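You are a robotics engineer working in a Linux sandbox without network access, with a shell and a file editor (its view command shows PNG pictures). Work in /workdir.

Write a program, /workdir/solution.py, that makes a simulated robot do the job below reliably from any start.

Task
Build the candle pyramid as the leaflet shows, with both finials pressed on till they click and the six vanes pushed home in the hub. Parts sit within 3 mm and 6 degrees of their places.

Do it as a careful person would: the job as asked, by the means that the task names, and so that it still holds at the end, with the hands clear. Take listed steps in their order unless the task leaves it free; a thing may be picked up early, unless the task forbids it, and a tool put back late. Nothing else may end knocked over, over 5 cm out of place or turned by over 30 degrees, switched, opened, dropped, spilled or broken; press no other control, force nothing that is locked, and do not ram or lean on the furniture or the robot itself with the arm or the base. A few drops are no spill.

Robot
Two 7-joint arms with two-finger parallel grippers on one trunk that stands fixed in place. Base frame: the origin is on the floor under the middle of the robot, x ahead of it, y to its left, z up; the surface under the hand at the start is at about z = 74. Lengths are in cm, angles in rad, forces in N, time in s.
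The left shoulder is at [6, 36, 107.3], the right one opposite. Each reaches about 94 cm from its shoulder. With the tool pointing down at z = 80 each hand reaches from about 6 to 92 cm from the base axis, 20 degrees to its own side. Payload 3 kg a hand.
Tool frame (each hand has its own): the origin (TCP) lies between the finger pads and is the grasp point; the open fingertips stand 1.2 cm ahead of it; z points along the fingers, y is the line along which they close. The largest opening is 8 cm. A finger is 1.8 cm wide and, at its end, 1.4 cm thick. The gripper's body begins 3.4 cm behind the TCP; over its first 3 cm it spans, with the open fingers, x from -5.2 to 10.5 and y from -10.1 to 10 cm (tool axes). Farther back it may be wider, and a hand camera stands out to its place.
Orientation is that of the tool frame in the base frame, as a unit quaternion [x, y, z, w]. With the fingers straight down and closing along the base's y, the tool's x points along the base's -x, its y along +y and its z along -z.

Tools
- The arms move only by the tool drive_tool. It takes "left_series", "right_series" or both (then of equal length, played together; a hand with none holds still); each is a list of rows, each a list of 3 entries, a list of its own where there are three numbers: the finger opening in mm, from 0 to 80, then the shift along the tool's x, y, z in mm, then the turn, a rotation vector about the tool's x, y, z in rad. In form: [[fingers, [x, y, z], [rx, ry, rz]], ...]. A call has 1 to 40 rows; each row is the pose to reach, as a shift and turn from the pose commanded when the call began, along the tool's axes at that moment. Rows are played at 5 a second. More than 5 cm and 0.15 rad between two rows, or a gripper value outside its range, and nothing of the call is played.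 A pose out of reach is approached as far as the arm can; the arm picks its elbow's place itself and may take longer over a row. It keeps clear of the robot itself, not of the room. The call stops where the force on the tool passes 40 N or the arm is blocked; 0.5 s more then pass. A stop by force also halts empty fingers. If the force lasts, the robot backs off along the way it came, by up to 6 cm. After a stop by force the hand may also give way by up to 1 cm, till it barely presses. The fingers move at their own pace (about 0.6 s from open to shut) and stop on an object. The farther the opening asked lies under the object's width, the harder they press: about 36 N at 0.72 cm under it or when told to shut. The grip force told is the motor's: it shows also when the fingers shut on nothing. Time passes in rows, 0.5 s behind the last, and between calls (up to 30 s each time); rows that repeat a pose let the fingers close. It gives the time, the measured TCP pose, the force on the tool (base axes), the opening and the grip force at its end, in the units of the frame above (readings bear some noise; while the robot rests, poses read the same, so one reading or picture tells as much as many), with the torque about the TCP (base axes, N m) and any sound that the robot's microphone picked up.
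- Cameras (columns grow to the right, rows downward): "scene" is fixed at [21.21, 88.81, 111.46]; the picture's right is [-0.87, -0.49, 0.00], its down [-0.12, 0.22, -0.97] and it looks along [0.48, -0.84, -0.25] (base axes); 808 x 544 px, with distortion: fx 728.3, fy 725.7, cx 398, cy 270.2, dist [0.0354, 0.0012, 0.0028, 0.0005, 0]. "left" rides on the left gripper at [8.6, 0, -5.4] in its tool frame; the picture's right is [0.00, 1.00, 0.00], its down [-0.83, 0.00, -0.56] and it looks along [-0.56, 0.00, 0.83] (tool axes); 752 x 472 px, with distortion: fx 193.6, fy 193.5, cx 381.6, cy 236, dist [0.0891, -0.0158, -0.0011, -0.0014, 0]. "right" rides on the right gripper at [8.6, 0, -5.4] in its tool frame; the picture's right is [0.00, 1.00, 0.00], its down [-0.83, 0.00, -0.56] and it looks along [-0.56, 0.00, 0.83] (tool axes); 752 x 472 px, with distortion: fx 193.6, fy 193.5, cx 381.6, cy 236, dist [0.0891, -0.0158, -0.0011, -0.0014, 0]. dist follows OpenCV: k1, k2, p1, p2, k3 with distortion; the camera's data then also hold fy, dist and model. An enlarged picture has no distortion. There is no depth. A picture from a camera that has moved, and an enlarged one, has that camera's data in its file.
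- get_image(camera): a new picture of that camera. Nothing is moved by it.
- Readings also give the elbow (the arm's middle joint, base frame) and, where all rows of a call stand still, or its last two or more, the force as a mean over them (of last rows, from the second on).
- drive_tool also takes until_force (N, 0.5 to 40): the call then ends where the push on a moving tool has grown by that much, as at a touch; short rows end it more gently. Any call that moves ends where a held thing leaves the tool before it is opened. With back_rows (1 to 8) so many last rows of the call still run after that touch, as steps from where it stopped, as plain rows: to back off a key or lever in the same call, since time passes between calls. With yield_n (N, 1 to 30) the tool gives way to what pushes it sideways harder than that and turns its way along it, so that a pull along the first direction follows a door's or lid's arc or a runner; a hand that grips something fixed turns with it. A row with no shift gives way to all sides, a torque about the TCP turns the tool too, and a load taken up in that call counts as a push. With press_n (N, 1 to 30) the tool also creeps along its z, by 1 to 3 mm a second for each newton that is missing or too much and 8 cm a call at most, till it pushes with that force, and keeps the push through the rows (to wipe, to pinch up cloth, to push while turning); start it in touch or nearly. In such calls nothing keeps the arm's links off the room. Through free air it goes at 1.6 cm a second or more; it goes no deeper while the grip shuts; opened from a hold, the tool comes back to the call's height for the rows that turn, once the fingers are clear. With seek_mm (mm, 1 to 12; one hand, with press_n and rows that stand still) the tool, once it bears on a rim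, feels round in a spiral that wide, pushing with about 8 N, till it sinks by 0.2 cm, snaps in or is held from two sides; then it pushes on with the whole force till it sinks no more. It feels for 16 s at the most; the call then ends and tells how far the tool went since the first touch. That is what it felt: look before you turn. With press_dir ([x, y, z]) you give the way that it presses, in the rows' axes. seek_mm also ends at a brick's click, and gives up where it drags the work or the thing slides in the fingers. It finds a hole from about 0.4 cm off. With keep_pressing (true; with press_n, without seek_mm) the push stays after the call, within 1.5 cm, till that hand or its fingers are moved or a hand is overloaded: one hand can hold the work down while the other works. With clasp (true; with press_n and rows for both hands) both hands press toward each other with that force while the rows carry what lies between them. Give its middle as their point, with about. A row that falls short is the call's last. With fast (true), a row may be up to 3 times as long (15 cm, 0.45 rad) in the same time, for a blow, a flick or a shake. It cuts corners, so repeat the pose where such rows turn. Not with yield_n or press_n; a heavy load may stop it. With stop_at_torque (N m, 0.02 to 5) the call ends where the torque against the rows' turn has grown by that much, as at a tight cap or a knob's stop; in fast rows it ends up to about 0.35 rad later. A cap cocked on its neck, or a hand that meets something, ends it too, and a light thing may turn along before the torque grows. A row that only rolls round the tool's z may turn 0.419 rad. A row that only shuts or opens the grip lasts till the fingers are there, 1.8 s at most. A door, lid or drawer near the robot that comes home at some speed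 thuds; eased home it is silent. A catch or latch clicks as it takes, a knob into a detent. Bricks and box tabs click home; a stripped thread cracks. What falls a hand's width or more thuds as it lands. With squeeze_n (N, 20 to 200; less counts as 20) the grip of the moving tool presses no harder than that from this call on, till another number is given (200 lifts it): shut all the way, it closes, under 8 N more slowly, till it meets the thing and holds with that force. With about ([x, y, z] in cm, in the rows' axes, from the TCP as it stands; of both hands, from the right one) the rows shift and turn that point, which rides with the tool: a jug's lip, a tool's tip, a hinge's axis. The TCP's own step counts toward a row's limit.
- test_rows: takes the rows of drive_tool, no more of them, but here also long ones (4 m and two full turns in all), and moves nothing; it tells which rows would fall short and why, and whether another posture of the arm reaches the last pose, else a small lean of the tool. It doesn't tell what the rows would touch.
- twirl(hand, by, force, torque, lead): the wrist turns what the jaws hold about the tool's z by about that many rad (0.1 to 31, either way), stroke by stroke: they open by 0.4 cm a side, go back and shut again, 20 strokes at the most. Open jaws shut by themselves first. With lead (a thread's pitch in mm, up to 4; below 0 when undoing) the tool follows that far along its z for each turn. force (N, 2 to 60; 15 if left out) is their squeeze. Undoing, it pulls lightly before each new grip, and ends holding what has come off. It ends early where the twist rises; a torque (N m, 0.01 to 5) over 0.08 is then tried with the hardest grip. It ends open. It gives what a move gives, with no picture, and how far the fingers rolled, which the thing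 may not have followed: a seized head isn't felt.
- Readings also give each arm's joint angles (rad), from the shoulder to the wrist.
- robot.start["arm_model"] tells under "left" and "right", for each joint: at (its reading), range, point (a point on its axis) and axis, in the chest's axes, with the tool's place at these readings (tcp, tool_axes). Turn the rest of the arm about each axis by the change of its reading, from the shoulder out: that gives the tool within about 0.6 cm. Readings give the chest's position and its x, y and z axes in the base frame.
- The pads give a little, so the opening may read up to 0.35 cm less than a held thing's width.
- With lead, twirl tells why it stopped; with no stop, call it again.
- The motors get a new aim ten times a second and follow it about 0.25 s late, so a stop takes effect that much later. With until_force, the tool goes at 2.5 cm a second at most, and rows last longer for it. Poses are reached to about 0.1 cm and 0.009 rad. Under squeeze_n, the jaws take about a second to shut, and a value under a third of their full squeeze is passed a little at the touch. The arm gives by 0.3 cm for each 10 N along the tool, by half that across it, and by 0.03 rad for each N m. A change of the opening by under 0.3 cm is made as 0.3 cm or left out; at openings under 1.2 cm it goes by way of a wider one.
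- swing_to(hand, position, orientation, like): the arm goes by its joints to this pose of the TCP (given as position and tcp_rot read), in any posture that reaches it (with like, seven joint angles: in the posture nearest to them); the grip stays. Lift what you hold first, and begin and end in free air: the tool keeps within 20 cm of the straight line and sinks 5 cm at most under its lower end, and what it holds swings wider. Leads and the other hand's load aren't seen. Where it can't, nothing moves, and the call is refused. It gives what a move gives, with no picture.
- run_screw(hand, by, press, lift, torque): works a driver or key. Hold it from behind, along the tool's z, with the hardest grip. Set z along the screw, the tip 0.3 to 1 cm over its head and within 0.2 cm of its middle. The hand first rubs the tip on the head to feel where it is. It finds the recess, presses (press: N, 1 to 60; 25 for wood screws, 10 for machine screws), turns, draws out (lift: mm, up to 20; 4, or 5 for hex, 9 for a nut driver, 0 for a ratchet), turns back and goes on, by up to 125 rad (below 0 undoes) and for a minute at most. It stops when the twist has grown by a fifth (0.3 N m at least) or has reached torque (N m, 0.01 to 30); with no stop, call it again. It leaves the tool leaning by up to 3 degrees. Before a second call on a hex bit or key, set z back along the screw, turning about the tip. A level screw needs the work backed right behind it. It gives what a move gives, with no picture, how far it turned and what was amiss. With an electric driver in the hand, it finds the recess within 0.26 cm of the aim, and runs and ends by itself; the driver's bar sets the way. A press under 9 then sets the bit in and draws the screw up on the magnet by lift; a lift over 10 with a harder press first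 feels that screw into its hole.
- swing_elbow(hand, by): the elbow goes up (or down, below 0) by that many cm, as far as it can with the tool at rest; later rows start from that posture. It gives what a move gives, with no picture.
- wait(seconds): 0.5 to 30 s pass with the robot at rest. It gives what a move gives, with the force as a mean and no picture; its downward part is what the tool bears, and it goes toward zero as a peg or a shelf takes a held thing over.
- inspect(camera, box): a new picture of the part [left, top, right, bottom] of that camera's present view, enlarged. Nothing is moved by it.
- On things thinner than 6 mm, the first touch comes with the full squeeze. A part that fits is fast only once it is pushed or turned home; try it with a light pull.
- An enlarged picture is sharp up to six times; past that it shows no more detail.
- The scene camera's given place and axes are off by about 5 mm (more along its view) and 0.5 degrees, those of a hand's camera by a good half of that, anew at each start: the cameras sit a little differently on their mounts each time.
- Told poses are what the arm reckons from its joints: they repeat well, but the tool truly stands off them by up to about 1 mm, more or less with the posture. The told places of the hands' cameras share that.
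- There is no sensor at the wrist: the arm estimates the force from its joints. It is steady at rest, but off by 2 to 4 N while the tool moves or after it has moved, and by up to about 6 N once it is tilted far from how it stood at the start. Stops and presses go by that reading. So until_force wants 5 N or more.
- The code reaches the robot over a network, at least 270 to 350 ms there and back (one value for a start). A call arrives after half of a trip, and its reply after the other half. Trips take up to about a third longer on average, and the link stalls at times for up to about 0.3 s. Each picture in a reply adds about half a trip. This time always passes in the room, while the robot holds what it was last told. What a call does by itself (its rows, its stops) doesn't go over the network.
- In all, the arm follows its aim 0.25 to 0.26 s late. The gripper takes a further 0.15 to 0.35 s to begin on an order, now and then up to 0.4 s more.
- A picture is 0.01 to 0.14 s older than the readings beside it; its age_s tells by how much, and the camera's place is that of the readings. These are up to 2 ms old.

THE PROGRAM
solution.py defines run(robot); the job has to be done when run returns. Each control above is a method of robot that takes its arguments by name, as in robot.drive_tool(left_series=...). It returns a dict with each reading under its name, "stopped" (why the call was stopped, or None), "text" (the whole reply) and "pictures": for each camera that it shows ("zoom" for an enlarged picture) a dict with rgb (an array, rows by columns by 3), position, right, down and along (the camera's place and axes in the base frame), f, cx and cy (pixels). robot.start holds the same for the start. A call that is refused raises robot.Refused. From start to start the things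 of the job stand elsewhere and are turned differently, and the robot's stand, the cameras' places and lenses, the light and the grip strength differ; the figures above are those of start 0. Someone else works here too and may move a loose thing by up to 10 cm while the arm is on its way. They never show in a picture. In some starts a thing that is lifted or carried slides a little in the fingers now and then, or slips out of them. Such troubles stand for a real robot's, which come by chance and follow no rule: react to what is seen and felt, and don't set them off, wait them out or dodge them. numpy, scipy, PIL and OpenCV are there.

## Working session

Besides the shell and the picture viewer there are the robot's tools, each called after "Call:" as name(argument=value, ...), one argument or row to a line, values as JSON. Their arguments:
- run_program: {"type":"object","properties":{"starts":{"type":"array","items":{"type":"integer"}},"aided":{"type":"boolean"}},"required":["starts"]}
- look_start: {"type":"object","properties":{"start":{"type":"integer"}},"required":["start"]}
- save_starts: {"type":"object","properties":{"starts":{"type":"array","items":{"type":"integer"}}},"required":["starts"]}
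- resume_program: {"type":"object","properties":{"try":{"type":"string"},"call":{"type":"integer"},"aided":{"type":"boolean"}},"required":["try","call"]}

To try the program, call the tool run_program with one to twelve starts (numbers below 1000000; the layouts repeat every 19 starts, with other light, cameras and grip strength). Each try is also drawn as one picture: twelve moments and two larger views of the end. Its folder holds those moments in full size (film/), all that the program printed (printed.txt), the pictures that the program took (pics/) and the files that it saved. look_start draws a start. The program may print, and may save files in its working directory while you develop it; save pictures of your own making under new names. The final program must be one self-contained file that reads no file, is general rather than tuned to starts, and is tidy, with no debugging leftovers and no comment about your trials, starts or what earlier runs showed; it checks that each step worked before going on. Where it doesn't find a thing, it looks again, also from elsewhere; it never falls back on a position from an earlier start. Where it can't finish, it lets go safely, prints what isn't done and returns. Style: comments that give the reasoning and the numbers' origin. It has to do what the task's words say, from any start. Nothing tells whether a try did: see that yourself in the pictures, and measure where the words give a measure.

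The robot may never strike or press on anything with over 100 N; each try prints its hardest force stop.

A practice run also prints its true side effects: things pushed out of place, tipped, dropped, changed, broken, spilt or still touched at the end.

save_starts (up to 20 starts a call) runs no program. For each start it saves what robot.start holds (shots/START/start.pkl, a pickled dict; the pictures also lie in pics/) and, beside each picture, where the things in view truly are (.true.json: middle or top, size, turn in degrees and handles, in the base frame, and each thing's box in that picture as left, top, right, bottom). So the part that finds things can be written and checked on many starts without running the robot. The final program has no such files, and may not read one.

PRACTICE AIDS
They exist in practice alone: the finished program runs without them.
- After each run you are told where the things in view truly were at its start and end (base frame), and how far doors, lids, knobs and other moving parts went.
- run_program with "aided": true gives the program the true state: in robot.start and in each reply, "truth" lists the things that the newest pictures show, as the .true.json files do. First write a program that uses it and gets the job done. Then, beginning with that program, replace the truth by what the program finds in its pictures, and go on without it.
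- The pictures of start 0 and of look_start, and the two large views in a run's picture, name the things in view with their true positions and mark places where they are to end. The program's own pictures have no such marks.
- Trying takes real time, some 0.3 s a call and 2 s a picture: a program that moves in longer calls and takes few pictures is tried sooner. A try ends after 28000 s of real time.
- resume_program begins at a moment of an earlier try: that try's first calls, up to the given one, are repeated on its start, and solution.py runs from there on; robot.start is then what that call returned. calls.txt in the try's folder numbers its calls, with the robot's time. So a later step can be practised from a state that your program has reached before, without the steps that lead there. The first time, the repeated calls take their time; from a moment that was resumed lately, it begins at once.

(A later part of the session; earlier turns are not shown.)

```bash
cd /workdir && cat src/f_arm.py src/g_robot.py
```

```text
# ---------------------------------------------------------------- the arms' reach and bulk

# Link lengths and joint ranges are those of robot.start["arm_model"]; the left arm counts its
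# twisting joints the other way round.
SHOULDER = {hand: np.array([6, 36 * SIDE[hand], 107.3]) for hand in HANDS}
UPPER_ARM, FOREARM, WRIST = np.array([(8.25, 0, 31.6), (-8.25, 0, 38.4), (-8.8, 0, 20.7)])
SIGNS = {"left": np.array([-1, 1, -1, 1, -1, 1, -1]), "right": np.ones(7)}
LOWEST = np.array([-2.86, -1.727, -2.86, 0.105, -2.86, -0.575, -3.647])
HIGHEST = np.array([2.86, 1.727, 2.86, 3.036, 2.86, 3.124, 2.076])


def bend(a):
    c, s, o = np.cos(a), np.sin(a), 0 * a
    return np.stack([c, o, s, o, o + 1, o, -s, o, c], -1).reshape(np.shape(a) + (3, 3))


def twist(a):
    c, s, o = np.cos(a), np.sin(a), 0 * a
    return np.stack([c, -s, o, s, c, o, o, o, o + 1], -1).reshape(np.shape(a) + (3, 3))


def chain(hand, joints):
    """Elbow, wrist, and the tool's place and axes, for joint angles (rad)."""
    q = np.moveaxis(joints * SIGNS[hand], -1, 0)
    axes = twist(q[0]) @ bend(q[1]) @ twist(q[2])
    elbow = SHOULDER[hand] + axes @ UPPER_ARM
    axes = axes @ bend(q[3])
    wrist = elbow + axes @ FOREARM
    axes = axes @ twist(q[4]) @ bend(q[5])
    return elbow, wrist, wrist + axes @ WRIST, axes @ twist(q[6])


def postures(hand, tool):
    """Joint angles that reach a pose: the last joint is tried in steps, the others follow from it."""
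    q7 = np.linspace(LOWEST[6], HIGHEST[6], 240) * SIGNS[hand][6]
    axes6 = tool[:3, :3] @ twist(-q7)
    reach = tool[:3, 3] - SHOULDER[hand] - axes6 @ WRIST
    a, b, found = norm(UPPER_ARM), norm(FOREARM), []
    with np.errstate(invalid="ignore"):  # what is out of reach becomes NaN, and drops out below
        q4 = np.arccos((norm(reach) ** 2 - a * a - b * b) / (2 * a * b)) + np.radians(angle(UPPER_ARM, FOREARM))
        reach4, reach6 = bend(-q4) @ UPPER_ARM + FOREARM, np.einsum("nji,nj->ni", axes6, reach)
        either_way = np.arccos(reach4[:, 2] / np.hypot(reach6[:, 0], reach6[:, 2]))
    for way in (1, -1):
        q6 = (np.arctan2(-reach6[:, 0], reach6[:, 2]) + way * either_way + 1.5) % (2 * np.pi) - 1.5
        axes5 = axes6 @ bend(-q6)
        reach5 = np.einsum("nji,nj->ni", axes5, reach) / reach4[:, :1]
        q5 = np.arctan2(-reach5[:, 1], reach5[:, 0])
        axes3 = axes5 @ twist(-q5) @ bend(-q4)
        for s in (1, -1):
            q1 = np.arctan2(s * axes3[:, 1, 2], s * axes3[:, 0, 2])
            q3 = np.arctan2(s * axes3[:, 2, 1], -s * axes3[:, 2, 0])
            found.append(np.c_[q1, s * np.arccos(axes3[:, 2, 2].clip(-1, 1)), q3, q4, q5, q6, q7])
    joints = np.vstack(found) * SIGNS[hand]
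    return joints[((joints > LOWEST + 0.06) & (joints < HIGHEST - 0.06)).all(1)]


def strain(hand, joints):
    """How awkward postures are: a low or stretched elbow, twisted links, joints near their ends."""
    ends = np.minimum(joints - LOWEST, HIGHEST - joints)
    return (0.12 * (140 - chain(hand, joints)[0][..., 2]) + 0.4 * abs(joints[..., [0, 2, 4]]).sum(-1)
            + 30 * ((0.45 - ends).clip(0) ** 2).sum(-1) + 30 * (0.9 - joints[..., 3]).clip(0) ** 2)


def nearest(hand, tool, joints, within=np.inf):
    """The posture for a pose that is next to the given one, if there is one within so many rad."""
    found = postures(hand, tool)
    apart = norm(found - joints)
    return found[apart.argmin()] if len(found) and apart.min() < within else None


def segment_distance(points, start, end):
    share = ((points - start) @ (end - start) / max(norm(end - start) ** 2, 1e-9)).clip(0, 1)
    return norm(points - start - share[:, None] * (end - start))


def limbs(hand, joints):
    """Upper arm, forearm and wrist as (start, end, radius)."""
    elbow, wrist, place, axes = chain(hand, joints)
    return [(SHOULDER[hand], elbow, 8), (elbow, wrist, 7), (wrist, place - 20.7 * axes[:, 2], 5.5)]


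class Gripper:
    """A hand as boxes with rounded edges, measured in side views from the other hand."""

    # Ranges along the tool's x, y and z, and the radius added all round.
    FINGER = np.array([(-0.9, 0.9, 0, 1.45, -0.55, 1.2, 0), (-1.05, 1.05, 0.8, 2.1, -1.4, -0.55, 0),
                       (-1.05, 1.05, 0.9, 2.65, -3.4, -1.4, 0)])
    BODY = np.array([(-2.1, 2.1, -10.1, 10.1, -6, -3.35, 0), (-5.2, -2, -2, 2, -7.8, -4, 0),
                     (-2.7, 2.7, -9.6, 9.6, -14.5, -6.5, 0.5), (0, 0, 0, 0, -22, -13, 4.6),
                     (3, 7, 0, 0, -9, -7.2, 0.7), (9.2, 9.2, 0, 0, -6.3, -6.3, 2)])
    WANTED = np.r_[[0.12] * 6, 0.3, 0.3, 0.5, 0.7, 0.4, 0.4]  # least room round each box

    def __init__(self, pose, gap):
        finger = self.FINGER + (0, 0, gap / 2, gap / 2, 0, 0, 0)
        boxes = np.vstack([finger, finger * (1, 1, -1, -1, 1, 1, 1), self.BODY])
        self.pose, self.radii = pose, boxes[:, 6]
        self.centres = (boxes[:, 0:6:2] + boxes[:, 1:6:2]) / 2
        self.halves = abs(boxes[:, 0:6:2] - self.centres)

    def room(self, points):
        """By how much the nearest point is farther off than wanted."""
        local = apply(inverse(self.pose), points)
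        local = local[(abs(local - (3, 0, -12)) < (13, 15, 19)).all(1)]
        outside = abs(local[:, None] - self.centres) - self.halves
        distance = norm(outside.clip(0)) + outside.max(-1).clip(None, 0)
        return (distance - self.radii - self.WANTED).min(initial=5)

    def room_along(self, direction):
        """The least coordinate along a direction that the hand takes up, with the room it wants."""
        extent = self.halves @ abs(direction @ self.pose[:3, :3]) + self.radii + self.WANTED
        return (apply(self.pose, self.centres) @ direction - extent).min()

    def hides(self, points, eye):
        """Which points the fingers or the palm hide."""
        points, eye = (apply(inverse(self.pose), p) for p in (points, eye))
        ray = (eye - points + 1e-9)[:, None]
        a, b = ((self.centres[:8] + s * self.halves[:8] - points[:, None]) / ray for s in (1, -1))
        return (np.minimum(a, b).max(2).clip(0) < np.maximum(a, b).min(2).clip(None, 1)).any(1)

    @property
    def skin(self):
        points = []
        for centre, half, radius in zip(self.centres, self.halves, self.radii):
            grid = np.array(list(itertools.product(
                *(np.linspace(-h, h, int(2.5 * h) + 2) for h in half + radius))))
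            grid = grid[np.isclose(abs(grid), half + radius).any(1)]
            core = grid.clip(-half, half)
            points.append(centre + core + radius * unit(grid - core))
        return apply(self.pose, np.vstack(points))


def arm_skin(hand, joints):
    ball = unit([p for p in itertools.product(range(-2, 3), repeat=3) if max(map(abs, p)) == 2])
    return np.vstack([centre + radius * ball for start, end, radius in limbs(hand, joints)
                      for centre in np.linspace(start, end, 9)])


class Obstacles:
    """What an arm has to keep clear of: points on things, the table, and the walls at its edges."""

    SILL = 6.5  # a window sill juts out this far from the wall on the right

    def __init__(self, points, table):
        self.points = np.vstack([np.zeros((1, 3))] + points)
        self.coarse = self.points[thinned(self.points, 1.5)]
        self.planes = [(Z, TABLE), (-X, -table[1, 0]), (Y, table[0, 1] + self.SILL)]
        self.tree = cKDTree(self.points)

    def hand_room(self, tool, gap):
        gripper = Gripper(tool, gap)
        near = self.points[norm(self.points - apply(tool, -8 * Z)) < 20]
        return min(gripper.room(near), *(gripper.room_along(n) - d for n, d in self.planes))

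    def arm_room(self, hand, joints):
        """Like hand_room; an arm wants 1.5 cm, as its elbow wanders a little by itself."""
        room = []
        for start, end, radius in limbs(hand, joints):
            room.append(segment_distance(self.coarse, start, end).min() - radius)
            room += [end @ n - d - radius for n, d in self.planes]
        return min(room) - 1.5

    def load_room(self, skin):
        return min(self.tree.query(skin[::len(skin) // 250 + 1], distance_upper_bound=6)[0].min(),
                   *((skin @ n).min() - d for n, d in self.planes))

    def posture(self, hand, tool, also=()):
        """(cost, joints) of the easiest free posture for a pose; it has to lead on to these others."""
        found = postures(hand, tool)
        if len(found):
            found = found[np.argsort(strain(hand, found))]
            found = found[thinned(found, 0.25)][:8]
        best = np.inf, None
        for joints in found:
            cost = strain(hand, joints)
            if cost > best[0]:
                break
            onward = [nearest(hand, pose, joints, 0.9) for pose in also]
            if all(q is not None for q in onward):
                room = self.arm_room(hand, joints)
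                cost = max(strain(hand, q) for q in onward + [joints]) + max(4 - room, 0)
                if room > 0 and cost < best[0]:
                    best = cost, joints
        return best


# ---------------------------------------------------------------- moving and looking

# A hand's camera in the tool frame, as the task gives it.
MOUNT = frame((8.6, 0, -5.4), np.c_[Y, unit((-0.8275, 0, -0.5615)), unit((-0.5615, 0, 0.8275))])
PICTURE = np.array([752, 472])

# Edges of a finger that its camera sees well (y from the pad's face), measured in enlarged pictures.
FINGER_LINES = np.array([
    (0.835, 0.947, 0.89, 0.835, 0.947, -0.36), (0.835, 1.442, 0.84, 0.835, 1.442, -0.31),
    (0.835, 0.15, 1.05, 0.835, 1.1, 1.05), (0.7, 0.803, -0.51, -0.75, 0.803, -0.51),
    (-0.835, 0.1, -0.51, -0.835, 0.6, -0.51), (0.94, 1.578, -0.66, 0.94, 2.444, -1.96),
    (0.94, 2.555, -2.26, 0.94, 2.555, -2.96), (-0.99, 0.884, -0.61, -0.99, 1.436, -1.66)]).reshape(-1, 2, 3)
OPEN_FINGERS = Model("fingers", "white", [], [
    (line, unit((1, 0, -0.6))) for line in
    [*(FINGER_LINES + 3.995 * Y), *(FINGER_LINES + 3.995 * Y) * (1, -1, 1),
     np.array([(1.35, -5, -3.345), (1.35, 5, -3.345)])]], spacing=0.04, period=360)


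def straight(start, end, step):
    """Poses along a straight way, at most step (cm) and 0.13 rad apart, without the first."""
    six = difference(start, end)
    count = int(max(norm(six[:3]) / step, norm(six[3:]) / 0.13)) + 1
    return [start @ motion(six * (i + 1) / count) for i in range(count)]


def parking(hand):
    """High over the table's near corner: out of the other arm's way, and clear of the wall."""
    return shift(36, 38 * SIDE[hand], TABLE + 56) @ DOWN


def halfway(hand):
    """An easy pose in front of the shoulder, over all that stands on the table."""
    return shift(33, 34 * SIDE[hand], TABLE + 34) @ DOWN


class Arms:
    """The robot, what it holds, and the things that it knows of."""

    def __init__(self, robot):
        self.robot, self.readings = robot, dict(robot.start)
        self.lens = robot.start["pictures"]
        self.opening = {hand: 8.0 for hand in HANDS}
        self.mount = {hand: MOUNT for hand in HANDS}
        self.reckoned = {hand: self.told(hand) for hand in HANDS}
        self.load = {}  # hand: (thing, its pose in the tool frame)
        self.things = []
        self.vacated = []  # poses on the rails that vanes have been taken from
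        self.balks = []  # tool poses at which a grasp ran into something unknown
        self.clicks = 0
        self.table = np.array([(20, -57), (94, 57)], float)  # a cautious guess, till it is seen

    # ---- readings

    def call(self, name, **arguments):
        reply = getattr(self.robot, name)(**arguments)
        self.readings.update(reply)
        self.clicks += any(word in str(reply.get("heard")) for word in ("snap", "click"))
        for hand in HANDS:
            # A reading scatters by 0.05 cm and 0.2 degrees, more than a short move errs by. So the
            # pose is reckoned from the last picture and the moves since, unless the reading says no.
            if norm(difference(self.reckoned[hand], self.told(hand)) * (1, 1, 1, 15, 15, 15)) > 0.24:
                self.reckoned[hand] = self.told(hand)
        self.follow()
        if self.load and "left the tool" in str(reply.get("stopped")):
            self.lose(*self.load)
        return reply

    def lose(self, hand):
        thing, _ = self.load.pop(hand)
        self.things.remove(thing)
        raise Trouble(f"the {thing.model.name} has slipped out of the fingers")

    def follow(self):
        for hand, (thing, grasp) in self.load.items():
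            self.put(thing, self.tool(hand) @ grasp)

    def put(self, thing, pose):
        """Gives a thing a new pose; what is fitted to it goes along."""
        change = pose @ inverse(thing.pose)
        thing.pose = pose
        for other in self.things:
            if other.seat is thing and other.model is HUB:  # it does not turn with the spindle
                self.put(other, frame(apply(change, other.pose[:3, 3]), other.pose[:3, :3]))
            elif other.seat is thing:
                self.put(other, change @ other.pose)

    def told(self, hand):
        axes = Rotation.from_quat(self.readings[hand + "_tcp_rot"]).as_matrix()
        return frame(self.readings[hand + "_position"], axes)

    def tool(self, hand):
        return self.reckoned[hand]

    def force(self, hand):
        return np.array(self.readings[hand + "_ft_force"])

    def joints(self, hand):
        return np.array(self.readings[hand + "_joint angles"])

    def gap(self, hand):
        return self.readings[hand + "_finger_gap"]

    def gripper(self, hand):
        return Gripper(self.tool(hand), self.gap(hand))

    def bulk(self, hand):
        return [self.gripper(hand).skin, arm_skin(hand, self.joints(hand))]

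    def obstacles(self, without=(), more=()):
        return Obstacles([thing.skin for thing in self.things if thing not in without] + list(more), self.table)

    # ---- short moves

    def drive(self, hand, poses, **options):
        """Plays poses as rows; gives the reply of the last call."""
        for first in range(0, len(poses), 40):
            steps = [difference(self.tool(hand), pose) for pose in poses[first:first + 40]]
            rows = [[10 * self.opening[hand], (10 * s[:3]).tolist(), s[3:].tolist()] for s in steps]
            self.reckoned[hand] = poses[first:first + 40][-1]
            reply = self.call("drive_tool", **{hand + "_series": rows}, **options)
            if reply["stopped"] or "press_n" in options:
                self.reckoned[hand] = self.told(hand)
                self.follow()
                break
        return reply

    def move(self, hand, pose, step=3.0, **options):
        """A straight move through free air; it takes a second go if the arm began under load."""
        for _ in range(2):
            stopped = self.drive(hand, straight(self.tool(hand), pose, step), **options)["stopped"]
            if norm(difference(self.tool(hand), pose)[:3]) < 0.5:
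                return
            if stopped:
                break
        raise Trouble(f"the {hand} hand fell short: {stopped or 'out of reach'}")

    def fingers(self, hand, opening, **options):
        self.opening[hand] = float(np.clip(opening, 0, 8))
        self.drive(hand, [self.tool(hand)] * 3, **options)

    # ---- long moves

    def travel(self, hand, goal, posture=None):
        """Takes the tool to a pose: up as far as needed, across by the joints, and down."""
        thing, grasp = self.load.get(hand, (None, None))
        obstacles = self.obstacles([thing], self.bulk(OTHER[hand]))
        start, joints, gap = self.tool(hand), self.joints(hand), self.gap(hand)
        posture = obstacles.posture(hand, goal)[1] if posture is None else posture
        if posture is None:
            raise NoWay(f"the {hand} hand has no posture for {goal[:3, 3].round()}")

        def room(tool):
            load = obstacles.load_room(apply(tool @ grasp, thing.model.skin)) if thing else np.inf
            return min(obstacles.hand_room(tool, gap), load - 0.15)

        def ladder(pose, at):
            """Ever higher poses over one, drawn in a little toward the shoulder, with their postures."""
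            inward, least, rungs = unit((SHOULDER[hand] - pose[:3, 3]) * (1, 1, 0)), min(room(pose), 0), []
            for slope in (0, 0.4, 1):
                q = at
                for height in range(0, 27, 2):
                    tool = frame(height * (Z + slope * inward)) @ pose
                    q = nearest(hand, tool, q, 0.6) if height else q
                    if q is None or room(tool) < least - 0.05:
                        break
                    if height % 4 == 0 and (height or not slope) and room(tool) > 1.5:
                        rungs.append((height * (1 + slope), tool, q))
            return rungs

        line = straight(start, goal, 1)
        if len(line) < 9 and nearest(hand, goal, joints, 0.6) is not None and norm(posture - joints) < 0.9 \
                and min(map(room, line)) > min(room(start), room(goal), 0.3) - 0.05:
            return self.move(hand, goal)
        ways = sorted(itertools.product(ladder(start, joints), ladder(goal, posture)),
                      key=lambda way: way[0][0] + way[1][0])
        stations = [obstacles.posture(hand, pose)[1] for pose in (halfway(hand), parking(hand))]
        for between in [[]] + [[station] for station in stations if station is not None]:
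            for (up, first, q1), (down, _, q2) in ways:
                stops = [q1] + between + [q2]
                path = np.vstack([np.linspace(a, b, int(abs(a - b).max() / 0.07) + 2)
                                  for a, b in zip(stops, stops[1:])])
                if all(room(frame(*chain(hand, q)[2:])) > 1.4 and obstacles.arm_room(hand, q) > 0
                       for q in path[np.argsort(np.arange(len(path)) % 5, kind="stable")]):
                    if up:
                        self.move(hand, first)
                    for stop in stops[1:]:
                        self.sweep(hand, stop)
                    return self.move(hand, goal) if down else None
        raise NoWay(f"the {hand} arm has no free way to {goal[:3, 3].round()}")

    def reach(self, hand, goal):
        """Travels to a pose that could be done without; False if there is no way."""
        try:
            self.travel(hand, goal)
        except NoWay:
            return False
        return True

    def sweep(self, hand, joints, halvings=2):
        """Goes straight by the joints, in pieces that keep within what swing_to allows."""
        path = np.linspace(self.joints(hand), joints, 21)
        places, axes = chain(hand, path)[2:]
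        sag = places[[0, -1], 2].min() - places[:, 2].min()
        if not halvings or sag < 4 and segment_distance(places, places[0], places[-1]).max() < 17:
            try:
                reply = self.call("swing_to", hand=hand, position=places[-1].tolist(), like=joints.tolist(),
                                  orientation=Rotation.from_matrix(axes[-1]).as_quat().tolist())
            except self.robot.Refused:
                if not halvings:
                    return self.drive(hand, [frame(*pose) for pose in zip(places, axes)])
            else:
                if norm(self.tool(hand)[:3, 3] - places[-1]) > 1:
                    raise Trouble(f"the {hand} arm was stopped on its way ({reply['stopped']})")
                return None
        self.sweep(hand, path[10], halvings - 1)
        return self.sweep(hand, joints, halvings - 1)

    def park(self, hand):
        if norm(difference(self.tool(hand), parking(hand))) > 1:
            self.travel(hand, parking(hand))

    # ---- pictures

    def picture(self, hand, box):
        picture = self.call("inspect", camera=hand, box=[int(edge) for edge in box])["pictures"]["zoom"]
        left, _, right = np.linalg.svd(np.c_[picture["right"], picture["down"], picture["along"]])
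        tool = frame(picture["position"], left @ right) @ inverse(MOUNT)
        note("drift", difference(self.reckoned[hand], tool))
        self.reckoned[hand] = tool
        self.follow()
        return View(picture, tool @ self.mount[hand])

    def close_view(self, hand, points):
        """An enlarged picture that just takes in these points."""
        lens = self.lens[hand]
        local = apply(inverse(self.tool(hand) @ self.mount[hand]), points)
        rays = local[:, :2] / local[:, 2:].clip(1)
        rays *= 1 + 0.07 * norm(rays)[:, None].clip(0, 1.3) ** 2  # the lens's distortion, roughly
        pixels = (lens["f"] * rays + (lens["cx"], lens["cy"])).clip(0, PICTURE)
        size = PICTURE * np.clip(((np.ptp(pixels, axis=0) + 16) / PICTURE).max(), 1 / 6, 1)
        corner = ((pixels.min(0) + pixels.max(0) - size) / 2).clip(0, PICTURE - size)
        view = self.picture(hand, np.r_[corner, corner + size])
        view.hands = [self.gripper(either) for either in HANDS]
        return view

    def look_round(self, points, count, elevation, distance):
        """Enlarged pictures of these points from several sides, by the nearer hand that is free."""
        target, views = (points.min(0) + points.max(0)) / 2, []
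        hand = min(HANDS, key=lambda hand: norm(target - SHOULDER[hand]) + 100 * (hand in self.load))
        self.park(OTHER[hand])
        obstacles = self.obstacles()
        for aside in (-50, 50, 0, 110, -110, 180):
            for farther, steeper in itertools.product((1, 1.3, 1.7), (0, -15, 20)):
                # With the fingers straight down, the camera looks down at 56 degrees.
                tool = (frame(target) @ turn(Z, bearing(target - SHOULDER[hand]) + aside)
                        @ turn(Y, elevation + steeper - 56) @ DOWN @ frame(-apply(MOUNT, farther * distance * Z)))
                if len(views) < count and obstacles.hand_room(tool, 8) > 2 and self.reach(hand, tool):
                    views.append(self.close_view(hand, points))
                    break
        return views

    def wide_view(self, hand):
        view = self.picture(hand, np.r_[0, 0, PICTURE])
        mask, gripper = np.zeros(view.blind.shape, np.uint8), self.gripper(hand)
        for centre, half in zip(gripper.centres[:7], gripper.halves[:7] + 0.1):
            corners = apply(gripper.pose, centre + half * np.array(list(itertools.product((1, -1), repeat=3))))
            cv2.fillConvexPoly(mask, cv2.convexHull(view.project(corners)[0].clip(-2e4, 2e4).astype(np.int32)), 1)
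        held = [thing.skin for thing, _ in self.load.values()]
        view.blind = (mask > 0) | silhouette(view, np.vstack([self.gripper(OTHER[hand]).skin, *held]), 0.8)
        return view

    def calibrate(self, hand):
        """Finds how the camera really sits, from the open fingers; False if their edges fit badly."""
        self.fingers(hand, 8)
        views = [self.picture(hand, (left, 285, left + 200, 411)) for left in (170, 393)]
        for view in views:
            view.pose = MOUNT
        fingers = Thing(OPEN_FINGERS, np.eye(4))
        slide(fingers, views, (0.9, 0.7, 0.9), 0.1)
        share = fit(fingers, views, [0.5] * 6, 0.2)
        note("calibrate", share)
        self.mount[hand] = inverse(fingers.pose) @ MOUNT
        return share > 0.6
```

```bash
cd /workdir && cat src/h_plan.py; cat dev.py; cat devtail.py
```

```text
# ---------------------------------------------------------------- choosing grasps

# Points of each part that the middle of the pads may take, the best first. They lie on straight
# stretches, where a pad touches along a line and the part cannot swivel.
HOLDS = {
    BASE: [cup + 3.45 * Z for cup in CUPS],
    TURNTABLE: [14.2 * Z, 11 * Z, 6.4 * Z],
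    TREE: [2.3 * Z, 3.65 * Z, 4.5 * Z],
    CANDLE: [4 * Z, 3.1 * Z],
    POST: [11.2 * Z, 4.6 * Z],
    CROSSBAR: [x * X + 1.05 * Z for x in (2.8, -2.8, 1.4, -1.4, 4.8, -4.8)],  # between its holes
    FINIAL: [1.1 * Z, 1.4 * Z],
    HUB: [1.35 * Z, 1.8 * Z],
    VANE: [5.55 * X + 0.4 * Z],  # between the rails that it lies on, and clear of their floor
}
PAD = 0.3  # the middle of the pads lies this far ahead of the TCP
SPARE = 0.35  # each finger opens this far beyond the part
PATIENCE = 90  # seconds that the search for a detour may take; one that exists turns up in far less
APPROACH = 5  # a grasp begins this far back along the fingers, where the camera sees the part well

# A hand is to take a part, with the tool at grip in the part's frame, and bring it to a place.
# It comes down offside by so much along the tool's y, so that one finger draws the part in.
Plan = collections.namedtuple("Plan", "cost part place hand grip offside posture")


class Place:
    """Where a part is to go: a pose on its seat (or in the room), and how deep it slides in."""

    def __init__(self, model, seat, local, depth=0.0, turns=None):
        self.model, self.seat, self.local, self.depth = model, seat, local, depth
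        self.out = X if model is VANE and seat else local[2, :3]  # in the part's axes
        turns = range(0, 360, model.period or 20) if turns is None else turns
        self.turns = [turn(self.out, a) for a in turns]  # all of these look alike, or will do

    @property
    def pose(self):
        return self.seat.pose @ self.local if self.seat else self.local

    def above(self, height, turned=np.eye(4)):
        """The part's pose when it has this far still to go."""
        return self.pose @ turned @ frame(height * self.out)

    def shortfall(self, part):
        return apply(inverse(self.pose), part.pose[:3, 3]) @ self.out

    def holds(self, part):
        """Whether a part is home, which the task allows 0.3 for, or a fingertip can push it there."""
        return self.shortfall(part) < {FINIAL: 0.65, VANE: 0.9}.get(self.model, 0.24)


def span(model, grip):
    """The width of a part between the pads."""
    x, y, z = apply(inverse(grip), model.points).T
    between = (abs(x) < 0.85) & (abs(z - PAD) < 0.87) & (abs(y) < 3.2)
    return 2 * abs(y[between]).max(initial=0)


def grip_at(hold, spun=0, pitch=0, aside=0):
    """A positive pitch leans the hand with its camera on top; aside holds nearer the fingertips."""
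    return frame(hold) @ turn(Z, spun) @ shift(x=aside) @ turn(Y, pitch) @ DOWN @ shift(z=-PAD)


@functools.cache
def grips(model):
    """(cost, grip) for all the ways to hold a part."""
    if model is VANE:  # the hand has to lean, or its body would meet the next vane in the hub
        leaning = [(cost, grip_at(HOLDS[VANE][0], spun, pitch))
                   for cost, spun, pitch in ((0, 180, -30), (1, 180, -25), (3, 0, 45))]
        return leaning + [(6, grip_at(5.55 * X + 0.78 * Z, spun)) for spun in (0, 180)]  # off the table
    if model is BASE:  # closing toward its middle, the pads bear its weight squarely
        return [(0, grip_at(hold, bearing(hold) + side, pitch))
                for hold in HOLDS[BASE] for side in (90, -90) for pitch in range(-30, 31, 15)]
    return [(rank / 2 + 4 * aside, grip_at(hold, spun, pitch, aside * np.sign(pitch)))
            for rank, hold in enumerate(HOLDS[model]) for spun in range(0, 360, 20 if model.round else 180)
            for pitch in np.arange(-135, 136, 7.5) for aside in (0, 0.35, 0.6)
            if abs(pitch) > 40 or not (aside or pitch % 15)]


def way_out(model, pose):
    """A vane leaves the hub along its length, an upright part along its axis, any other upward."""
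    if model is VANE and pose[2, 3] > TABLE + 15:
        return pose[:3, 0]
    return pose[:3, 2] if pose[2, 2] > 0.99 else Z


def levelled(model, pose):
    """The same pose of a round thing that lies, turned about its axis so that its y is level."""
    if not model.round or model.period or pose[2, 2] > 0.999:
        return pose
    return pose @ turn(Z, bearing(pose[2, :2]))


class Planner:
    """Weighs the ways to take a part and to bring it to a place; slack is given up of the room."""

    def __init__(self, arms, part, place, slack=0.0):
        self.part, self.model, self.place, self.slack = part, part.model, place, slack
        self.others, self.balks = arms.obstacles([part]), arms.balks
        self.known = {}

    def ease(self, hand, tool, onward, room):
        """(cost, posture) for a pose that the hand fits at with this much room."""
        key = hand, (tool.round(1) + 0).tobytes()
            self.known[key] = self.others.posture(hand, tool, onward)
        cost, joints = self.known[key]
        return cost + 4 * max(0.6 - room + self.slack, 0), joints

    def room(self, tools, gap):
        least = np.inf
        for tool in tools:
            least = min(least, self.others.hand_room(tool, gap) + self.slack)
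            if least < 0:
                break
        return least

    def taking(self, pose, grip, offside):
        """(tool, the poses before and after it, room for the hand)."""
        width = span(self.model, grip)
        gap, way = width + 2 * (SPARE + abs(offside)), [shift(0, offside, -z) for z in (0, 1.5, 3, APPROACH)]
        tools = [pose @ grip @ step for step in way]
        lifted = frame(2.5 * way_out(self.model, pose)) @ tools[0]
        room = -1 if any(remoteness(tools[0], balk) < 2 for balk in self.balks) else self.room(tools, gap)
        if room > 0:
            own = (Gripper(grip @ step, gap).room(self.model.skin) for step in way)
            room = min(room, self.room([lifted], width)) if min(own) > 0 else -1
        return tools[0], [tools[-1], lifted], room

    def placing(self, grip, turned):
        """The same for setting the part in."""
        tool = self.place.above(0, turned) @ grip
        key = (tool.round(1) + 0).tobytes()
            width, heights = span(self.model, grip), np.linspace(0, self.place.depth + 2, 4)[1:]
            hovers = [self.place.above(height, turned) @ grip for height in heights]
            room = self.room([tool @ shift(z=-z) for z in (0, 2, 4)], width + 2 * SPARE)
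            room = min(room, self.room(hovers, width)) if room > 0 else room
            self.known[key] = tool, [hovers[-1], tool @ shift(z=-4)], room

    def best_turn(self, hand, grip):
        """(cost, turn, posture) of the easiest way to place the part with this grip."""
        best = np.inf, None, None
        for turned in self.place.turns:
            tool, onward, room = self.placing(grip, turned)
            if room > 0:
                cost, joints = self.ease(hand, tool, onward, room)
                if cost < best[0]:
                    best = cost, turned, joints
        return best

    def candidates(self, pose):
        """(cost, grip, offside), the least leaning first; no hand points up, or closes up and down."""
        found = []
        for cost, grip in grips(self.model):
            here, there = (p[2, :3] @ grip[:3, :3] for p in (pose, self.place.pose))
            if max(here[2], there[2]) < 0.1 and abs(here[1]) < 0.4:
                cost += (angle(here, -Z) + angle(there, -Z)) / 50 + 3 * abs(here[1])
                # A crossbar that lies close to the leaflet or the wall leaves no room over itself.
                found += [(cost + 1.5 * abs(offside), grip, offside)
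                          for offside in ((0, 1.3, -1.3, 2.5, -2.5) if self.model is CROSSBAR else (0,))]
        return sorted(found, key=lambda candidate: candidate[0])

    def plan(self, pose=None):
        """The best plan for the part as it lies, or if it lay at this pose; None if there is none."""
        pose, best, least = self.part.pose if pose is None else pose, None, np.inf
        hands = [hand for hand in HANDS if norm(apply(pose, self.model.middle) - SHOULDER[hand]) < 100]
        for cost, grip, offside in self.candidates(pose) if hands else ():
            if cost + 3 > least:  # two easy postures cost about 3 together
                break
            tool, onward, room = self.taking(pose, grip, offside)
            for hand in hands if room > 0 else ():
                there = self.best_turn(hand, grip)[0]
                if cost + there + 1.5 < least:
                    here, joints = self.ease(hand, tool, onward, room)
                    if cost + here + there < least:
                        least = cost + here + there
                        best = Plan(least, self.part, self.place, hand, grip, offside, joints)
        return best


def room_at(spots, points, table):
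    """How far each spot of the table is from these points, and from the table's near edge."""
    return np.minimum(cKDTree(points[:, :2]).query(spots)[0], spots[:, 0] - table[0, 0] + 4)


def building_site(arms, base):
    """The best place for the base, near both hands and with room all round; None if it can stay."""
    spots = np.array([base.pose[:2, 3], *itertools.product(range(38, 65), range(-18, 19))], float)
    # A hand that takes a round part needs some 8 cm beside it, as it can turn its thin side to the
    # pyramid. At a vane or the crossbar it has no such choice.
    room = room_at(spots, arms.obstacles([base]).points, arms.table) - BASE.radius
    hands = [Gripper(part.pose @ min(grips(part.model), key=lambda grip: grip[0] + grip[1][2, 2])[1], 4).skin
             for part in arms.things if part.model in (VANE, CROSSBAR)]
    clash = 11.5 - room_at(spots, np.vstack(hands + [np.zeros(3)]), arms.table)  # the fan reaches 10.2
    cost = (norm(spots - (48, 0)) / 6) ** 2 + ((8 - room).clip(0) / 2.5) ** 2 + 10 * clash.clip(0)
    cost[1:] += 3 + 100 * (room[1:] < 1.5) + 100 * (spots[1:, 0] < arms.table[0, 0] + 11)
    if cost.argmin() == 0:  # moving it is worth it only for a clear gain
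        return None
    return Place(BASE, None, shift(*spots[cost.argmin()], TABLE), turns=range(0, 360, 20))


def waiting_poses(arms, part):
    """Poses on free spots of the table in which a part can wait for another grasp."""
    spots = np.array(list(itertools.product(range(36, 72, 2), range(-44, 45, 2))), float)
    room = room_at(spots, arms.obstacles([part]).points, arms.table + 8) - part.model.radius
    cost = norm(spots - (50, 22 * np.sign(part.middle[1]))) / 8 + (11 - room).clip(0)
    order = np.argsort(cost)[:(room > 3).sum()]
    for spot in spots[order[thinned(spots[order], 16)][:3]]:
        for tilt in tilts(part.model):
            # A tree or a post that has fallen would hardly stay upright on its peg again.
            if tilt or part.model not in (TREE, POST) or part.pose[2, 2] > 0.9:
                rest = levelled(part.model, resting(part.model, tilt))
                rest = frame(-apply(rest, part.model.middle) * (1, 1, 0)) @ rest
                yaws = range(0, 360, 30) if tilt or not part.model.round else [0]
                yield [shift(*spot) @ turn(Z, yaw) @ rest for yaw in yaws]


def detour(arms, part, place, slack):
    """A plan to lay a part down so that a second grasp can bring it to its place."""
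    if not Planner(arms, part, Place(part.model, None, part.pose, turns=[0]), slack).plan():
        return None  # it cannot even be taken up
    onward, deadline = Planner(arms, part, place, slack), time.process_time() + PATIENCE
    for poses in [arms.vacated] if part.model is VANE else waiting_poses(arms, part):
        plans = [(onward.plan(pose), pose) for pose in poses if time.process_time() < deadline]
        for _, pose in sorted((pair for pair in plans if pair[0]), key=lambda pair: pair[0].cost)[:4]:
            turns = range(0, 360, 20) if part.model.round and pose[2, 2] > 0.999 else [0]
            plan = Planner(arms, part, Place(part.model, None, pose, turns=turns), slack).plan()
            if plan:
                return plan
    return None


def turning_grip(arms, thing, degrees):
    """(hand, grip, posture) to turn the turntable by its spindle, or the hub between its vanes."""
    hold = (2.35 if thing.model is HUB else 14.7) * Z  # over the vanes, and over the crossbar
    obstacles, best = arms.obstacles(), (np.inf, None, None, None)
    for hand, spun in itertools.product(HANDS, range(0, 360, 60)):
        grip = grip_at(hold, spun)
        start, middle, end = (thing.pose @ turn(Z, degrees * share) @ grip for share in (0, 0.5, 1))
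        cost, joints = obstacles.posture(hand, middle, [start, end])
        if cost < best[0]:
            best = cost, hand, grip, joints
    if best[1] is None:
        raise Trouble(f"no hand can turn the {thing.model.name}")
    return best[1:]
import pickle, json, glob, os, time, sys
os.chdir('/workdir')
for _f in sorted(glob.glob('/workdir/src/*.py')):
    exec(compile(open(_f).read(),_f,'exec'))
from montage import montage
def note(kind,*a):
    if kind=='merit': a[0].merit=a[1]
np.set_printoptions(precision=3,suppress=True,linewidth=200)
def campose(p):
    u,_,vt=np.linalg.svd(np.c_[p['right'],p['down'],p['along']]); return frame(p['position'],u@vt)
NOM=frame((8.6,0,-5.4),np.c_[Y,unit([-.8275,0,-.5615]),unit([-.5615,0,.8275])])
def load_run(d):
    L=pickle.load(open(d+'/log.pkl','rb')); files=sorted(glob.glob(d+'/pics/*_zoom.png')); out=[]; st={}
    for n,k,r in L:
        st.update(r)
        if n=='inspect':
            f=files[len(out)]; p=dict(r['pictures']['zoom']); p['rgb']=cv2.imread(f)[...,::-1].copy(); h=k['camera']
            o=dict(file=f,pic=p,hand=h,told=campose(p),truth=st.get('truth'))
            for g in HANDS:
                if g+'_position' in st: o[g]=frame(st[g+'_position'],Rotation.from_quat(st[g+'_tcp_rot']).as_matrix()); o[g+'gap']=st[g+'_finger_gap']; o[g+'q']=np.array(st[g+'_joint angles'])
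            if h in o: o['tool']=o[h]; o['gap']=o[h+'gap']
            out.append(o)
    return out
def handmask(v,tool,gap):
    m=np.zeros(v.blind.shape,np.uint8)
    for s in (1,-1):
        g=gap/2
        for pts in ([(x,s*y,z) for x in(-1,1) for y in (g-.05,g+1.55) for z in (-.6,1.3)],[(x,s*y,z) for x in(-1.15,1.15) for y,z in ((g+.8,-.5),(g+1.6,-.5),(g+2.8,-2.3),(g+2.8,-3.5),(g+.9,-3.5))],[(x,s*y,z) for x in(-1.95,1.95) for y in (0,10) for z in (-3.3,-6)]):
            cv2.fillConvexPoly(m,cv2.convexHull(v.project(apply(tool,pts))[0].clip(-2e4,2e4).astype(np.int32)),1)
    return m>0
def overlay(v,things,others=(),k=1,crop=None,found=True,reach=0.1):
    im=cv2.resize(v.rgb[...,::-1],None,fx=k,fy=k,interpolation=cv2.INTER_CUBIC); allp=[]
    for t in things:
        P,n,uv,c=v.match(t,reach,others); px=v.project(apply(t.pose,P))[0]; allp.append(px)
        for pts,col in (((uv[c>.2],(0,0,255)),) if found else ())+((px,(0,255,0)),):
            q=np.round((pts+.5)*k-.5).astype(int); ok=(q>=0).all(1)&(q[:,0]<im.shape[1])&(q[:,1]<im.shape[0]); im[q[ok,1],q[ok,0]]=col
    if crop and len(np.vstack(allp)):
        a=np.vstack(allp)*k; lo=(a.min(0)-crop).clip(0).astype(int); hi=(a.max(0)+crop).astype(int); im=im[lo[1]:hi[1],lo[0]:hi[0]]
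    return im
def irls(blocks,x,x0,sig,scale,iters=4,grain=None):
    """blocks: list of (fn(x)->res, indices it depends on)"""
    x=x.copy(); sig=np.asarray(sig,float)
    for _ in range(iters):
        H=np.diag(1/sig**2); g=(x-x0)/sig**2
        for fn,idx in blocks:
            r=fn(x)
            if not len(r): continue
            J=np.zeros((len(r),len(idx)))
            for k,i in enumerate(idx):
                y=x.copy(); y[i]+=1e-5; J[:,k]=(fn(y)-r)/1e-5
            w=1/(1+(r/scale)**2)**2/scale**2*min(1,60/len(r))
            H[np.ix_(idx,idx)]+=J.T@(w[:,None]*J); g[idx]+=J.T@(w*r)
        x-=np.linalg.solve(H,g)
    return x,np.sqrt(np.diag(np.linalg.inv(H)))
MODELS={m.name:m for m in list(KIT)+list(FIXTURES)}
def things_of(state):
    ts=[Thing(MODELS[n],p) for n,p,s in state['things']]
    for t,(n,p,s) in zip(ts,state['things']): t.seat=None if s is None else ts[s]
    return ts
def case(path):
    d=pickle.load(open(path,'rb')); views=[]
    for v in d['views']:
        w=View(dict(rgb=cv2.imdecode(v['jpg'],1),f=v['f'],cx=v['cx'],cy=v['cy']),v['pose']); w.hands=[Gripper(p,g) for p,g in v['hands']]; views.append(w)
    ts=things_of(d['state']); part=min((t for t in ts if t.model.name==d['part'][0]),key=lambda t:norm(t.pose-d['part'][1]).sum(),default=None)
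    return d,views,ts,part
class _R:
    class Refused(Exception): pass
def builder(run,t=None,cls=None):
    fs=glob.glob(f'runs/{run}/state_*.pkl')
    f=f'runs/{run}/state_end.pkl' if t is None else min((f for f in fs if 'end' not in f),key=lambda f:abs(float(f.split('_')[-1][:-4])-t))
    st=pickle.load(open(f,'rb')); r=_R(); r.start=pickle.load(open('shots/0/start.pkl','rb')); b=(cls or Builder)(r)
    b.things=things_of(st); b.table,b.mount,b.opening,b.reckoned=st['table'],st['mount'],st['opening'],st['reckoned']
    b.readings.update(st['readings']); b.__dict__.update(st['more']); b.load={h:(b.things[i],g) for h,(i,g) in st['load'].items()}
    for x in b.things: x.clicked=True
    return b
class Sim(Builder):
    "kinematic stand-in: moves are made at once"
    def setq(s,h,q):
        s.readings[h+'_joint angles']=q; s.reckoned[h]=frame(*chain(h,q)[2:]); s.follow()
    def move(s,h,pose,*a,**k):
        q=nearest(h,pose,s.joints(h)); print('  move',h,pose[:3,3].round(1),q.round(2)); s.setq(h,q)
    def sweep(s,h,q,*a):
        P=chain(h,np.linspace(s.joints(h),q,21))[2]
        print('  sweep',h,P[-1].round(1),q.round(2),'off',segment_distance(P,P[0],P[-1]).max().round(1),'top',P[:,2].max().round()); s.setq(h,q)
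    def fingers(s,h,o,**k): s.opening[h]=o; s.readings[h+'_finger_gap']=o
    def carry(s,plan):
        h,part=plan.hand,plan.part; tool=part.pose@plan.grip; w=span(part.model,plan.grip)
        print('plan',part.model.name,h,round(plan.cost,1),(plan.place.pose[:3,3]).round(1))
        s.approach(h,tool,w+.7,plan.posture); s.move(h,tool); s.fingers(h,w); s.load[h]=part,inverse(plan.grip); s.errand=plan.place; s.move(h,frame(2.5*way_out(part.model,part.pose))@s.tool(h)); s.bring(h,plan.place)
    def insert(s,h,place,turned): s.move(h,s.holding(h,place.above(0,turned)))
    def confirm(s,*a): pass
    def view_of_joint(s,*a): pass
    def inspect(s,*a): return True


import pickle as _pk, time as _tm, traceback as _tb
np.set_printoptions(precision=2, suppress=True, linewidth=220)
_B = []; _N = [0]; _LOG = open("dev.txt", "w"); _T0 = _tm.time()
_i0 = Arms.__init__
def _init(self, robot): _i0(self, robot); _B.append(self)
Arms.__init__ = _init
def _state(b):
    ix = lambda t: b.things.index(t) if t in b.things else None
    return dict(things=[(t.model.name, t.pose, ix(t.seat)) for t in b.things], table=b.table, mount=b.mount, reckoned=b.reckoned, opening=b.opening,
                load={h: (ix(t), g) for h, (t, g) in b.load.items()}, readings={k: v for k, v in b.readings.items() if k not in ("pictures", "truth", "arm_model")},
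                more=dict(tint=b.tint, balks=b.balks, sited=b.sited, surveys=b.surveys, vacated=b.vacated))
def note(kind, *a):
    if kind in ("drift", "merit"): return
    b = _B[-1]; out = []
    if kind in ("look", "load", "seat", "gauge"):
        part, views, seen, share = a[:4]; _N[0] += 1
        ref = a[4] if len(a) > 4 else part.pose if kind == "gauge" else frame(part.pose[:3, 3])
        ch = inverse(ref) @ seen.pose @ inverse(part.pose) @ ref; d = difference(np.eye(4), ch)
        out = [f"#{_N[0]}", part.model.name, f"{share:.2f}", d[:3], np.degrees(d[3:]).round(1)]
        v = views[0]; im = v.rgb[..., ::-1].copy()
        P, n, uv, c = v.match(seen, 0.06, [s for s in b.screens() if s is not part and norm(s.middle - seen.middle) > .3 and (getattr(s, 'seat', None) is not part or seen.model is part.model)])
        for q in np.round(v.project(apply(seen.pose, P))[0]).astype(int): cv2.circle(im, (int(q[0]), int(q[1])), 1, (0, 255, 0), -1)
        cv2.putText(im, f"{_N[0]} {kind} {part.model.name} {share:.2f}", (5, 25), 0, .8, (0, 0, 255), 2)
        cv2.imwrite(f"o{_N[0]:03d}.jpg", im, [1, 75])
        if share < .72 or kind == "gauge" and len(views) == 1:
            _pk.dump(dict(kind=kind, state=_state(b), part=(part.model.name, part.pose), seen=seen.pose,
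                      views=[dict(jpg=cv2.imencode(".jpg", v.rgb, [1, 98])[1], f=v.f, cx=v.centre[0], cy=v.centre[1], pose=v.pose, hands=[(g.pose, 2*g.centres[0,1]-1.45) for g in v.hands]) for v in views]), open(f"o{_N[0]:03d}.pkl", "wb"))
    elif kind == "plan":
        p = a[0]; grip = p.grip
        out = [p.part.model.name, p.part.middle.round(1), f"{p.cost:.1f}", f"cpu{_tm.process_time():.0f}", p.hand, grip[:3, 3], f"pitch {np.degrees(np.arctan2(grip[2,0], -grip[2,2])):.0f}", p.offside or "", "" if p.place.seat else f"-> {p.place.pose[:2, 3].round()}"]
    else:
        for x in a:
            if isinstance(x, dict) and "text" in x:
                extra = [l[:90] for l in x["text"].split("\n") if l and not l.startswith(("left_", "right_", "chest", "time", "left joints", "right joints", "stops so far", "stopped in"))]
                out += [x["stopped"] and x["stopped"][:75], np.array(x["left_ft_force"]).round(), np.array(x["right_ft_force"]).round(), *extra]
            elif isinstance(x, np.ndarray) and x.shape == (6,): out += [x[:3], np.degrees(x[3:]).round(1)]
            elif isinstance(x, float): out.append(f"{x:.2f}")
            else: out.append(x)
    print(f"{b.readings['time']:.0f}", kind, *out, file=_LOG, flush=True)
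_c0 = Arms.call
def _call(self, name, **k):
    try: r = _c0(self, name, **k)
    except self.robot.Refused as e: note("REFUSED", name, str(e)[:120]); raise
    if r.get("heard"): note("HEARD", r["heard"])
    if name != "inspect" and "press_n" not in k and (r["stopped"] or max(norm(np.array(r[h + "_ft_force"])) for h in HANDS) > 13):
        note("STOP" if r["stopped"] else "FORCE", name, "<".join(f.name for f in _tb.extract_stack()[-2:-7:-1]), r)
    return r
Arms.call = _call
class _Out(Exception): pass
_h0 = Obstacles.hand_room
def _hr(self, *a):
    if _tm.time() - _T0 > 4200 or _tm.process_time() > 1100: raise _Out("dev watchdog")
    return _h0(self, *a)
Obstacles.hand_room = _hr
_s0 = Builder.step
def _step(self):
    _pk.dump(_state(self), open(f"state_{self.readings['time']:.1f}.pkl", "wb")); return _s0(self)
Builder.step = _step
_run = run
def run(robot):
    try: _run(robot)
    except Exception: print(_tb.format_exc()[-900:])
    note("end", _tm.time() - _T0, _tm.process_time()); _pk.dump(_state(_B[-1]), open("state_end.pkl", "wb"))
```

```bash
cd /workdir && cp -r src tmp/src_v4 && grep -n "turntable" runs/023_start10/dev.txt | head -30; grep -n "turntable" runs/023_start12/dev.txt | head -24; ls runs/023_start10/*.pkl | head -30; cat tmp/mont.py; cat tmp/ev.sh
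```

```text
16:135 plan turntable [80.1 25.6 81.9] 4.4 cpu17 left [-0.07  0.13 14.46] pitch 30  
17:143 look #10 turntable 0.86 [ 0.02  0.04 -0.04] [-0.1 -0.1 -0.2]
18:145 look #11 turntable 0.87 [ 0.01  0.   -0.  ] [-0.1 -0.  -0.1]
21:152 load #12 turntable 0.87 [ 0. -0. -0.] [ 0.  0. -0.]
23:162 load #14 turntable 0.89 [-0.02  0.    0.01] [-0.   0.2  0.1]
26:164 load #16 turntable 0.89 [ 0.01  0.   -0.  ] [-0.1 -0.   0.1]
29:166 load #18 turntable 0.90 [0. 0. 0.] [-0. -0.  0.]
35:175 gauge #20 turntable 0.92 [ 0.01  0.02 -0.06] [ 0.1 -0.  -0.2]
47:300 seat #27 turntable 0.96 [-0.17  0.09  0.12] [  0.1   0.2 -50.2]
50:304 seat #29 turntable 0.83 [0.06 0.02 0.01] [-0.  -0.1 -2.1]
53:305 seat #31 turntable 0.83 [ 0.01 -0.02  0.  ] [ 0.  -0.  -0.1]
56:307 seat #33 turntable 0.84 [-0.02  0.   -0.  ] [-0.   0.  -0.1]
65:335 seat #35 turntable 0.70 [-0.01  0.02  0.01] [ 0.  -0.   0.6]
68:354 gauge #38 turntable 0.86 [0.   0.01 0.05] [-0.   0.1  0.4]
72:418 gauge #41 turntable 0.86 [0.   0.   0.05] [-0.1  0.1  0.3]
82:473 seat #48 turntable 0.84 [ 0.08  0.02 -0.2 ] [ 0.1  0.1 -0.3]
90:499 seat #50 turntable 0.81 [-0.01  0.01 -0.01] [ 0.   0.1 -2.4]
93:502 seat #52 turntable 0.77 [-0.01 -0.02  0.  ] [ 0.   0.  -0.3]
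96:504 seat #54 turntable 0.76 [ 0.01  0.02 -0.  ] [-0.  -0.   0.1]
103:526 seat #56 turntable 0.83 [-0.01 -0.01 -0.  ] [ 0.  -0.  -0.4]
106:529 seat #58 turntable 0.77 [ 0.01 -0.02  0.  ] [-0.  -0.  -0.1]
115:594 gauge #61 turntable 0.86 [ 0.01 -0.01  0.06] [-0.1  0.1  0.4]
117:602 seat #62 turntable 0.83 [ 0.08 -0.03 -0.17] [-0.1  0.1  2.2]
120:605 seat #64 turntable 0.83 [ 0.02  0.   -0.01] [-0. -0.  0.]
129:634 seat #66 turntable 0.83 [-0.02 -0.01  0.02] [-0.   0.   0.8]
132:646 seat #68 turntable 0.84 [ 0.01  0.01 -0.01] [ 0.  -0.1  0.1]
139:669 seat #70 turntable 0.84 [ 0.    0.01 -0.02] [ 0.  -0.   2.2]
142:681 seat #72 turntable 0.80 [-0.02  0.   -0.  ] [0.  0.  1.2]
145:683 seat #74 turntable 0.82 [ 0.01 -0.    0.01] [-0. -0.  0.]
154:746 gauge #77 turntable 0.85 [ 0.01 -0.    0.05] [-0.1  0.1 -0.1]
18:154 plan turntable [49.1 21.2 82.4] 1.8 cpu28 left [-0.   0.  14.5] pitch -0  
19:163 look #12 turntable 0.84 [ 0.04  0.06 -0.07] [ 0.2 -0.3 -0. ]
21:170 load #13 turntable 0.81 [-0.03  0.   -0.01] [ 0.   0.2 -0.1]
23:191 load #15 turntable 0.90 [0.01 0.   0.02] [ 0.2 -0.1 -0.3]
26:193 load #17 turntable 0.91 [ 0.01 -0.   -0.01] [ 0.  -0.  -0.1]
29:195 load #19 turntable 0.92 [-0.01  0.   -0.  ] [-0.   0.  -0.1]
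35:205 gauge #21 turntable 0.90 [ 0.05  0.01 -0.06] [-0.1 -0.5 -0.4]
40:231 seat #24 turntable 0.92 [0.11 0.08 0.06] [ 0.3 -0.3 29.4]
43:234 seat #26 turntable 0.83 [-0.    0.04 -0.02] [0.  0.1 0. ]
46:236 seat #28 turntable 0.82 [-0.01  0.01  0.02] [ 0.  -0.   0.1]
55:266 seat #30 turntable 0.70 [-0.03 -0.04 -0.05] [-0.  0. -2.]
58:285 gauge #33 turntable 0.85 [0.02 0.01 0.05] [ 0.1 -0.  -0. ]
64:324 seat #37 turntable 0.65 [ 0.05  0.11 -0.12] [ 0.1 -0.   2.7]
67:327 seat #39 turntable 0.68 [-0.01  0.   -0.01] [ 0.1 -0.   2.1]
70:330 seat #41 turntable 0.68 [ 0.02 -0.    0.02] [ 0.  0. -0.]
79:362 seat #43 turntable 0.53 [-0.09  0.01 -0.03] [0.1 0.  0.6]
82:380 gauge #46 turntable 0.84 [0.   0.02 0.05] [ 0.1 -0.  -0.1]
87:444 gauge #50 turntable 0.89 [0.01 0.02 0.05] [0.1 0.  0.1]
104:583 seat #61 turntable 0.71 [ 0.01 -0.04 -0.06] [-0.1 -0.   1.5]
107:597 seat #63 turntable 0.77 [ 0.03  0.01 -0.01] [  0.1  -0.1 -59.6]
110:601 seat #65 turntable 0.80 [-0.02  0.01  0.03] [ -0.    0.  -58.4]
113:605 seat #67 turntable 0.82 [-0.    0.03 -0.02] [  0.1   0.1 -59.9]
116:608 seat #69 turntable 0.81 [0.   0.01 0.01] [-0.   0.   0.3]
119:610 seat #71 turntable 0.80 [0. 0. 0.] [ 0.  -0.   0.2]
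runs/023_start10/o020.pkl
runs/023_start10/o035.pkl
runs/023_start10/o036.pkl
runs/023_start10/o039.pkl
runs/023_start10/o042.pkl
runs/023_start10/o043.pkl
runs/023_start10/o044.pkl
runs/023_start10/o075.pkl
runs/023_start10/o078.pkl
runs/023_start10/o079.pkl
runs/023_start10/o080.pkl
runs/023_start10/o091.pkl
runs/023_start10/o099.pkl
runs/023_start10/state_1004.9.pkl
runs/023_start10/state_106.1.pkl
runs/023_start10/state_1104.3.pkl
runs/023_start10/state_1194.5.pkl
runs/023_start10/state_1302.8.pkl
runs/023_start10/state_135.2.pkl
runs/023_start10/state_1401.3.pkl
runs/023_start10/state_175.4.pkl
runs/023_start10/state_265.1.pkl
runs/023_start10/state_353.6.pkl
runs/023_start10/state_429.2.pkl
runs/023_start10/state_594.0.pkl
runs/023_start10/state_757.2.pkl
runs/023_start10/state_780.1.pkl
runs/023_start10/state_838.2.pkl
runs/023_start10/state_890.7.pkl
runs/023_start10/state_end.pkl
import sys, cv2, numpy as np
run = sys.argv[1]; ims = [cv2.resize(cv2.imread(f"/workdir/runs/{run}/o{int(n):03d}.jpg"), (620, 389), interpolation=cv2.INTER_AREA) for n in sys.argv[2:]]
while len(ims) % 2: ims.append(np.zeros_like(ims[0]))
cv2.imwrite("/workdir/tmp/m.jpg", np.vstack([np.hstack(ims[i:i+2]) for i in range(0, len(ims), 2)]))
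# events of a run without the routine lines
grep -v -E "^[0-9]+ (seat|load|miss|gap|look|gauge|down|press|short|lay|calibrate|plan|align|HEARD snap|FORCE drive_tool drive<press)" runs/$1/dev.txt | cut -c1-${2:-150} | awk '{k=$0; sub(/^[0-9]+ /,"",k); if (seen[k]++<1) print}'
```

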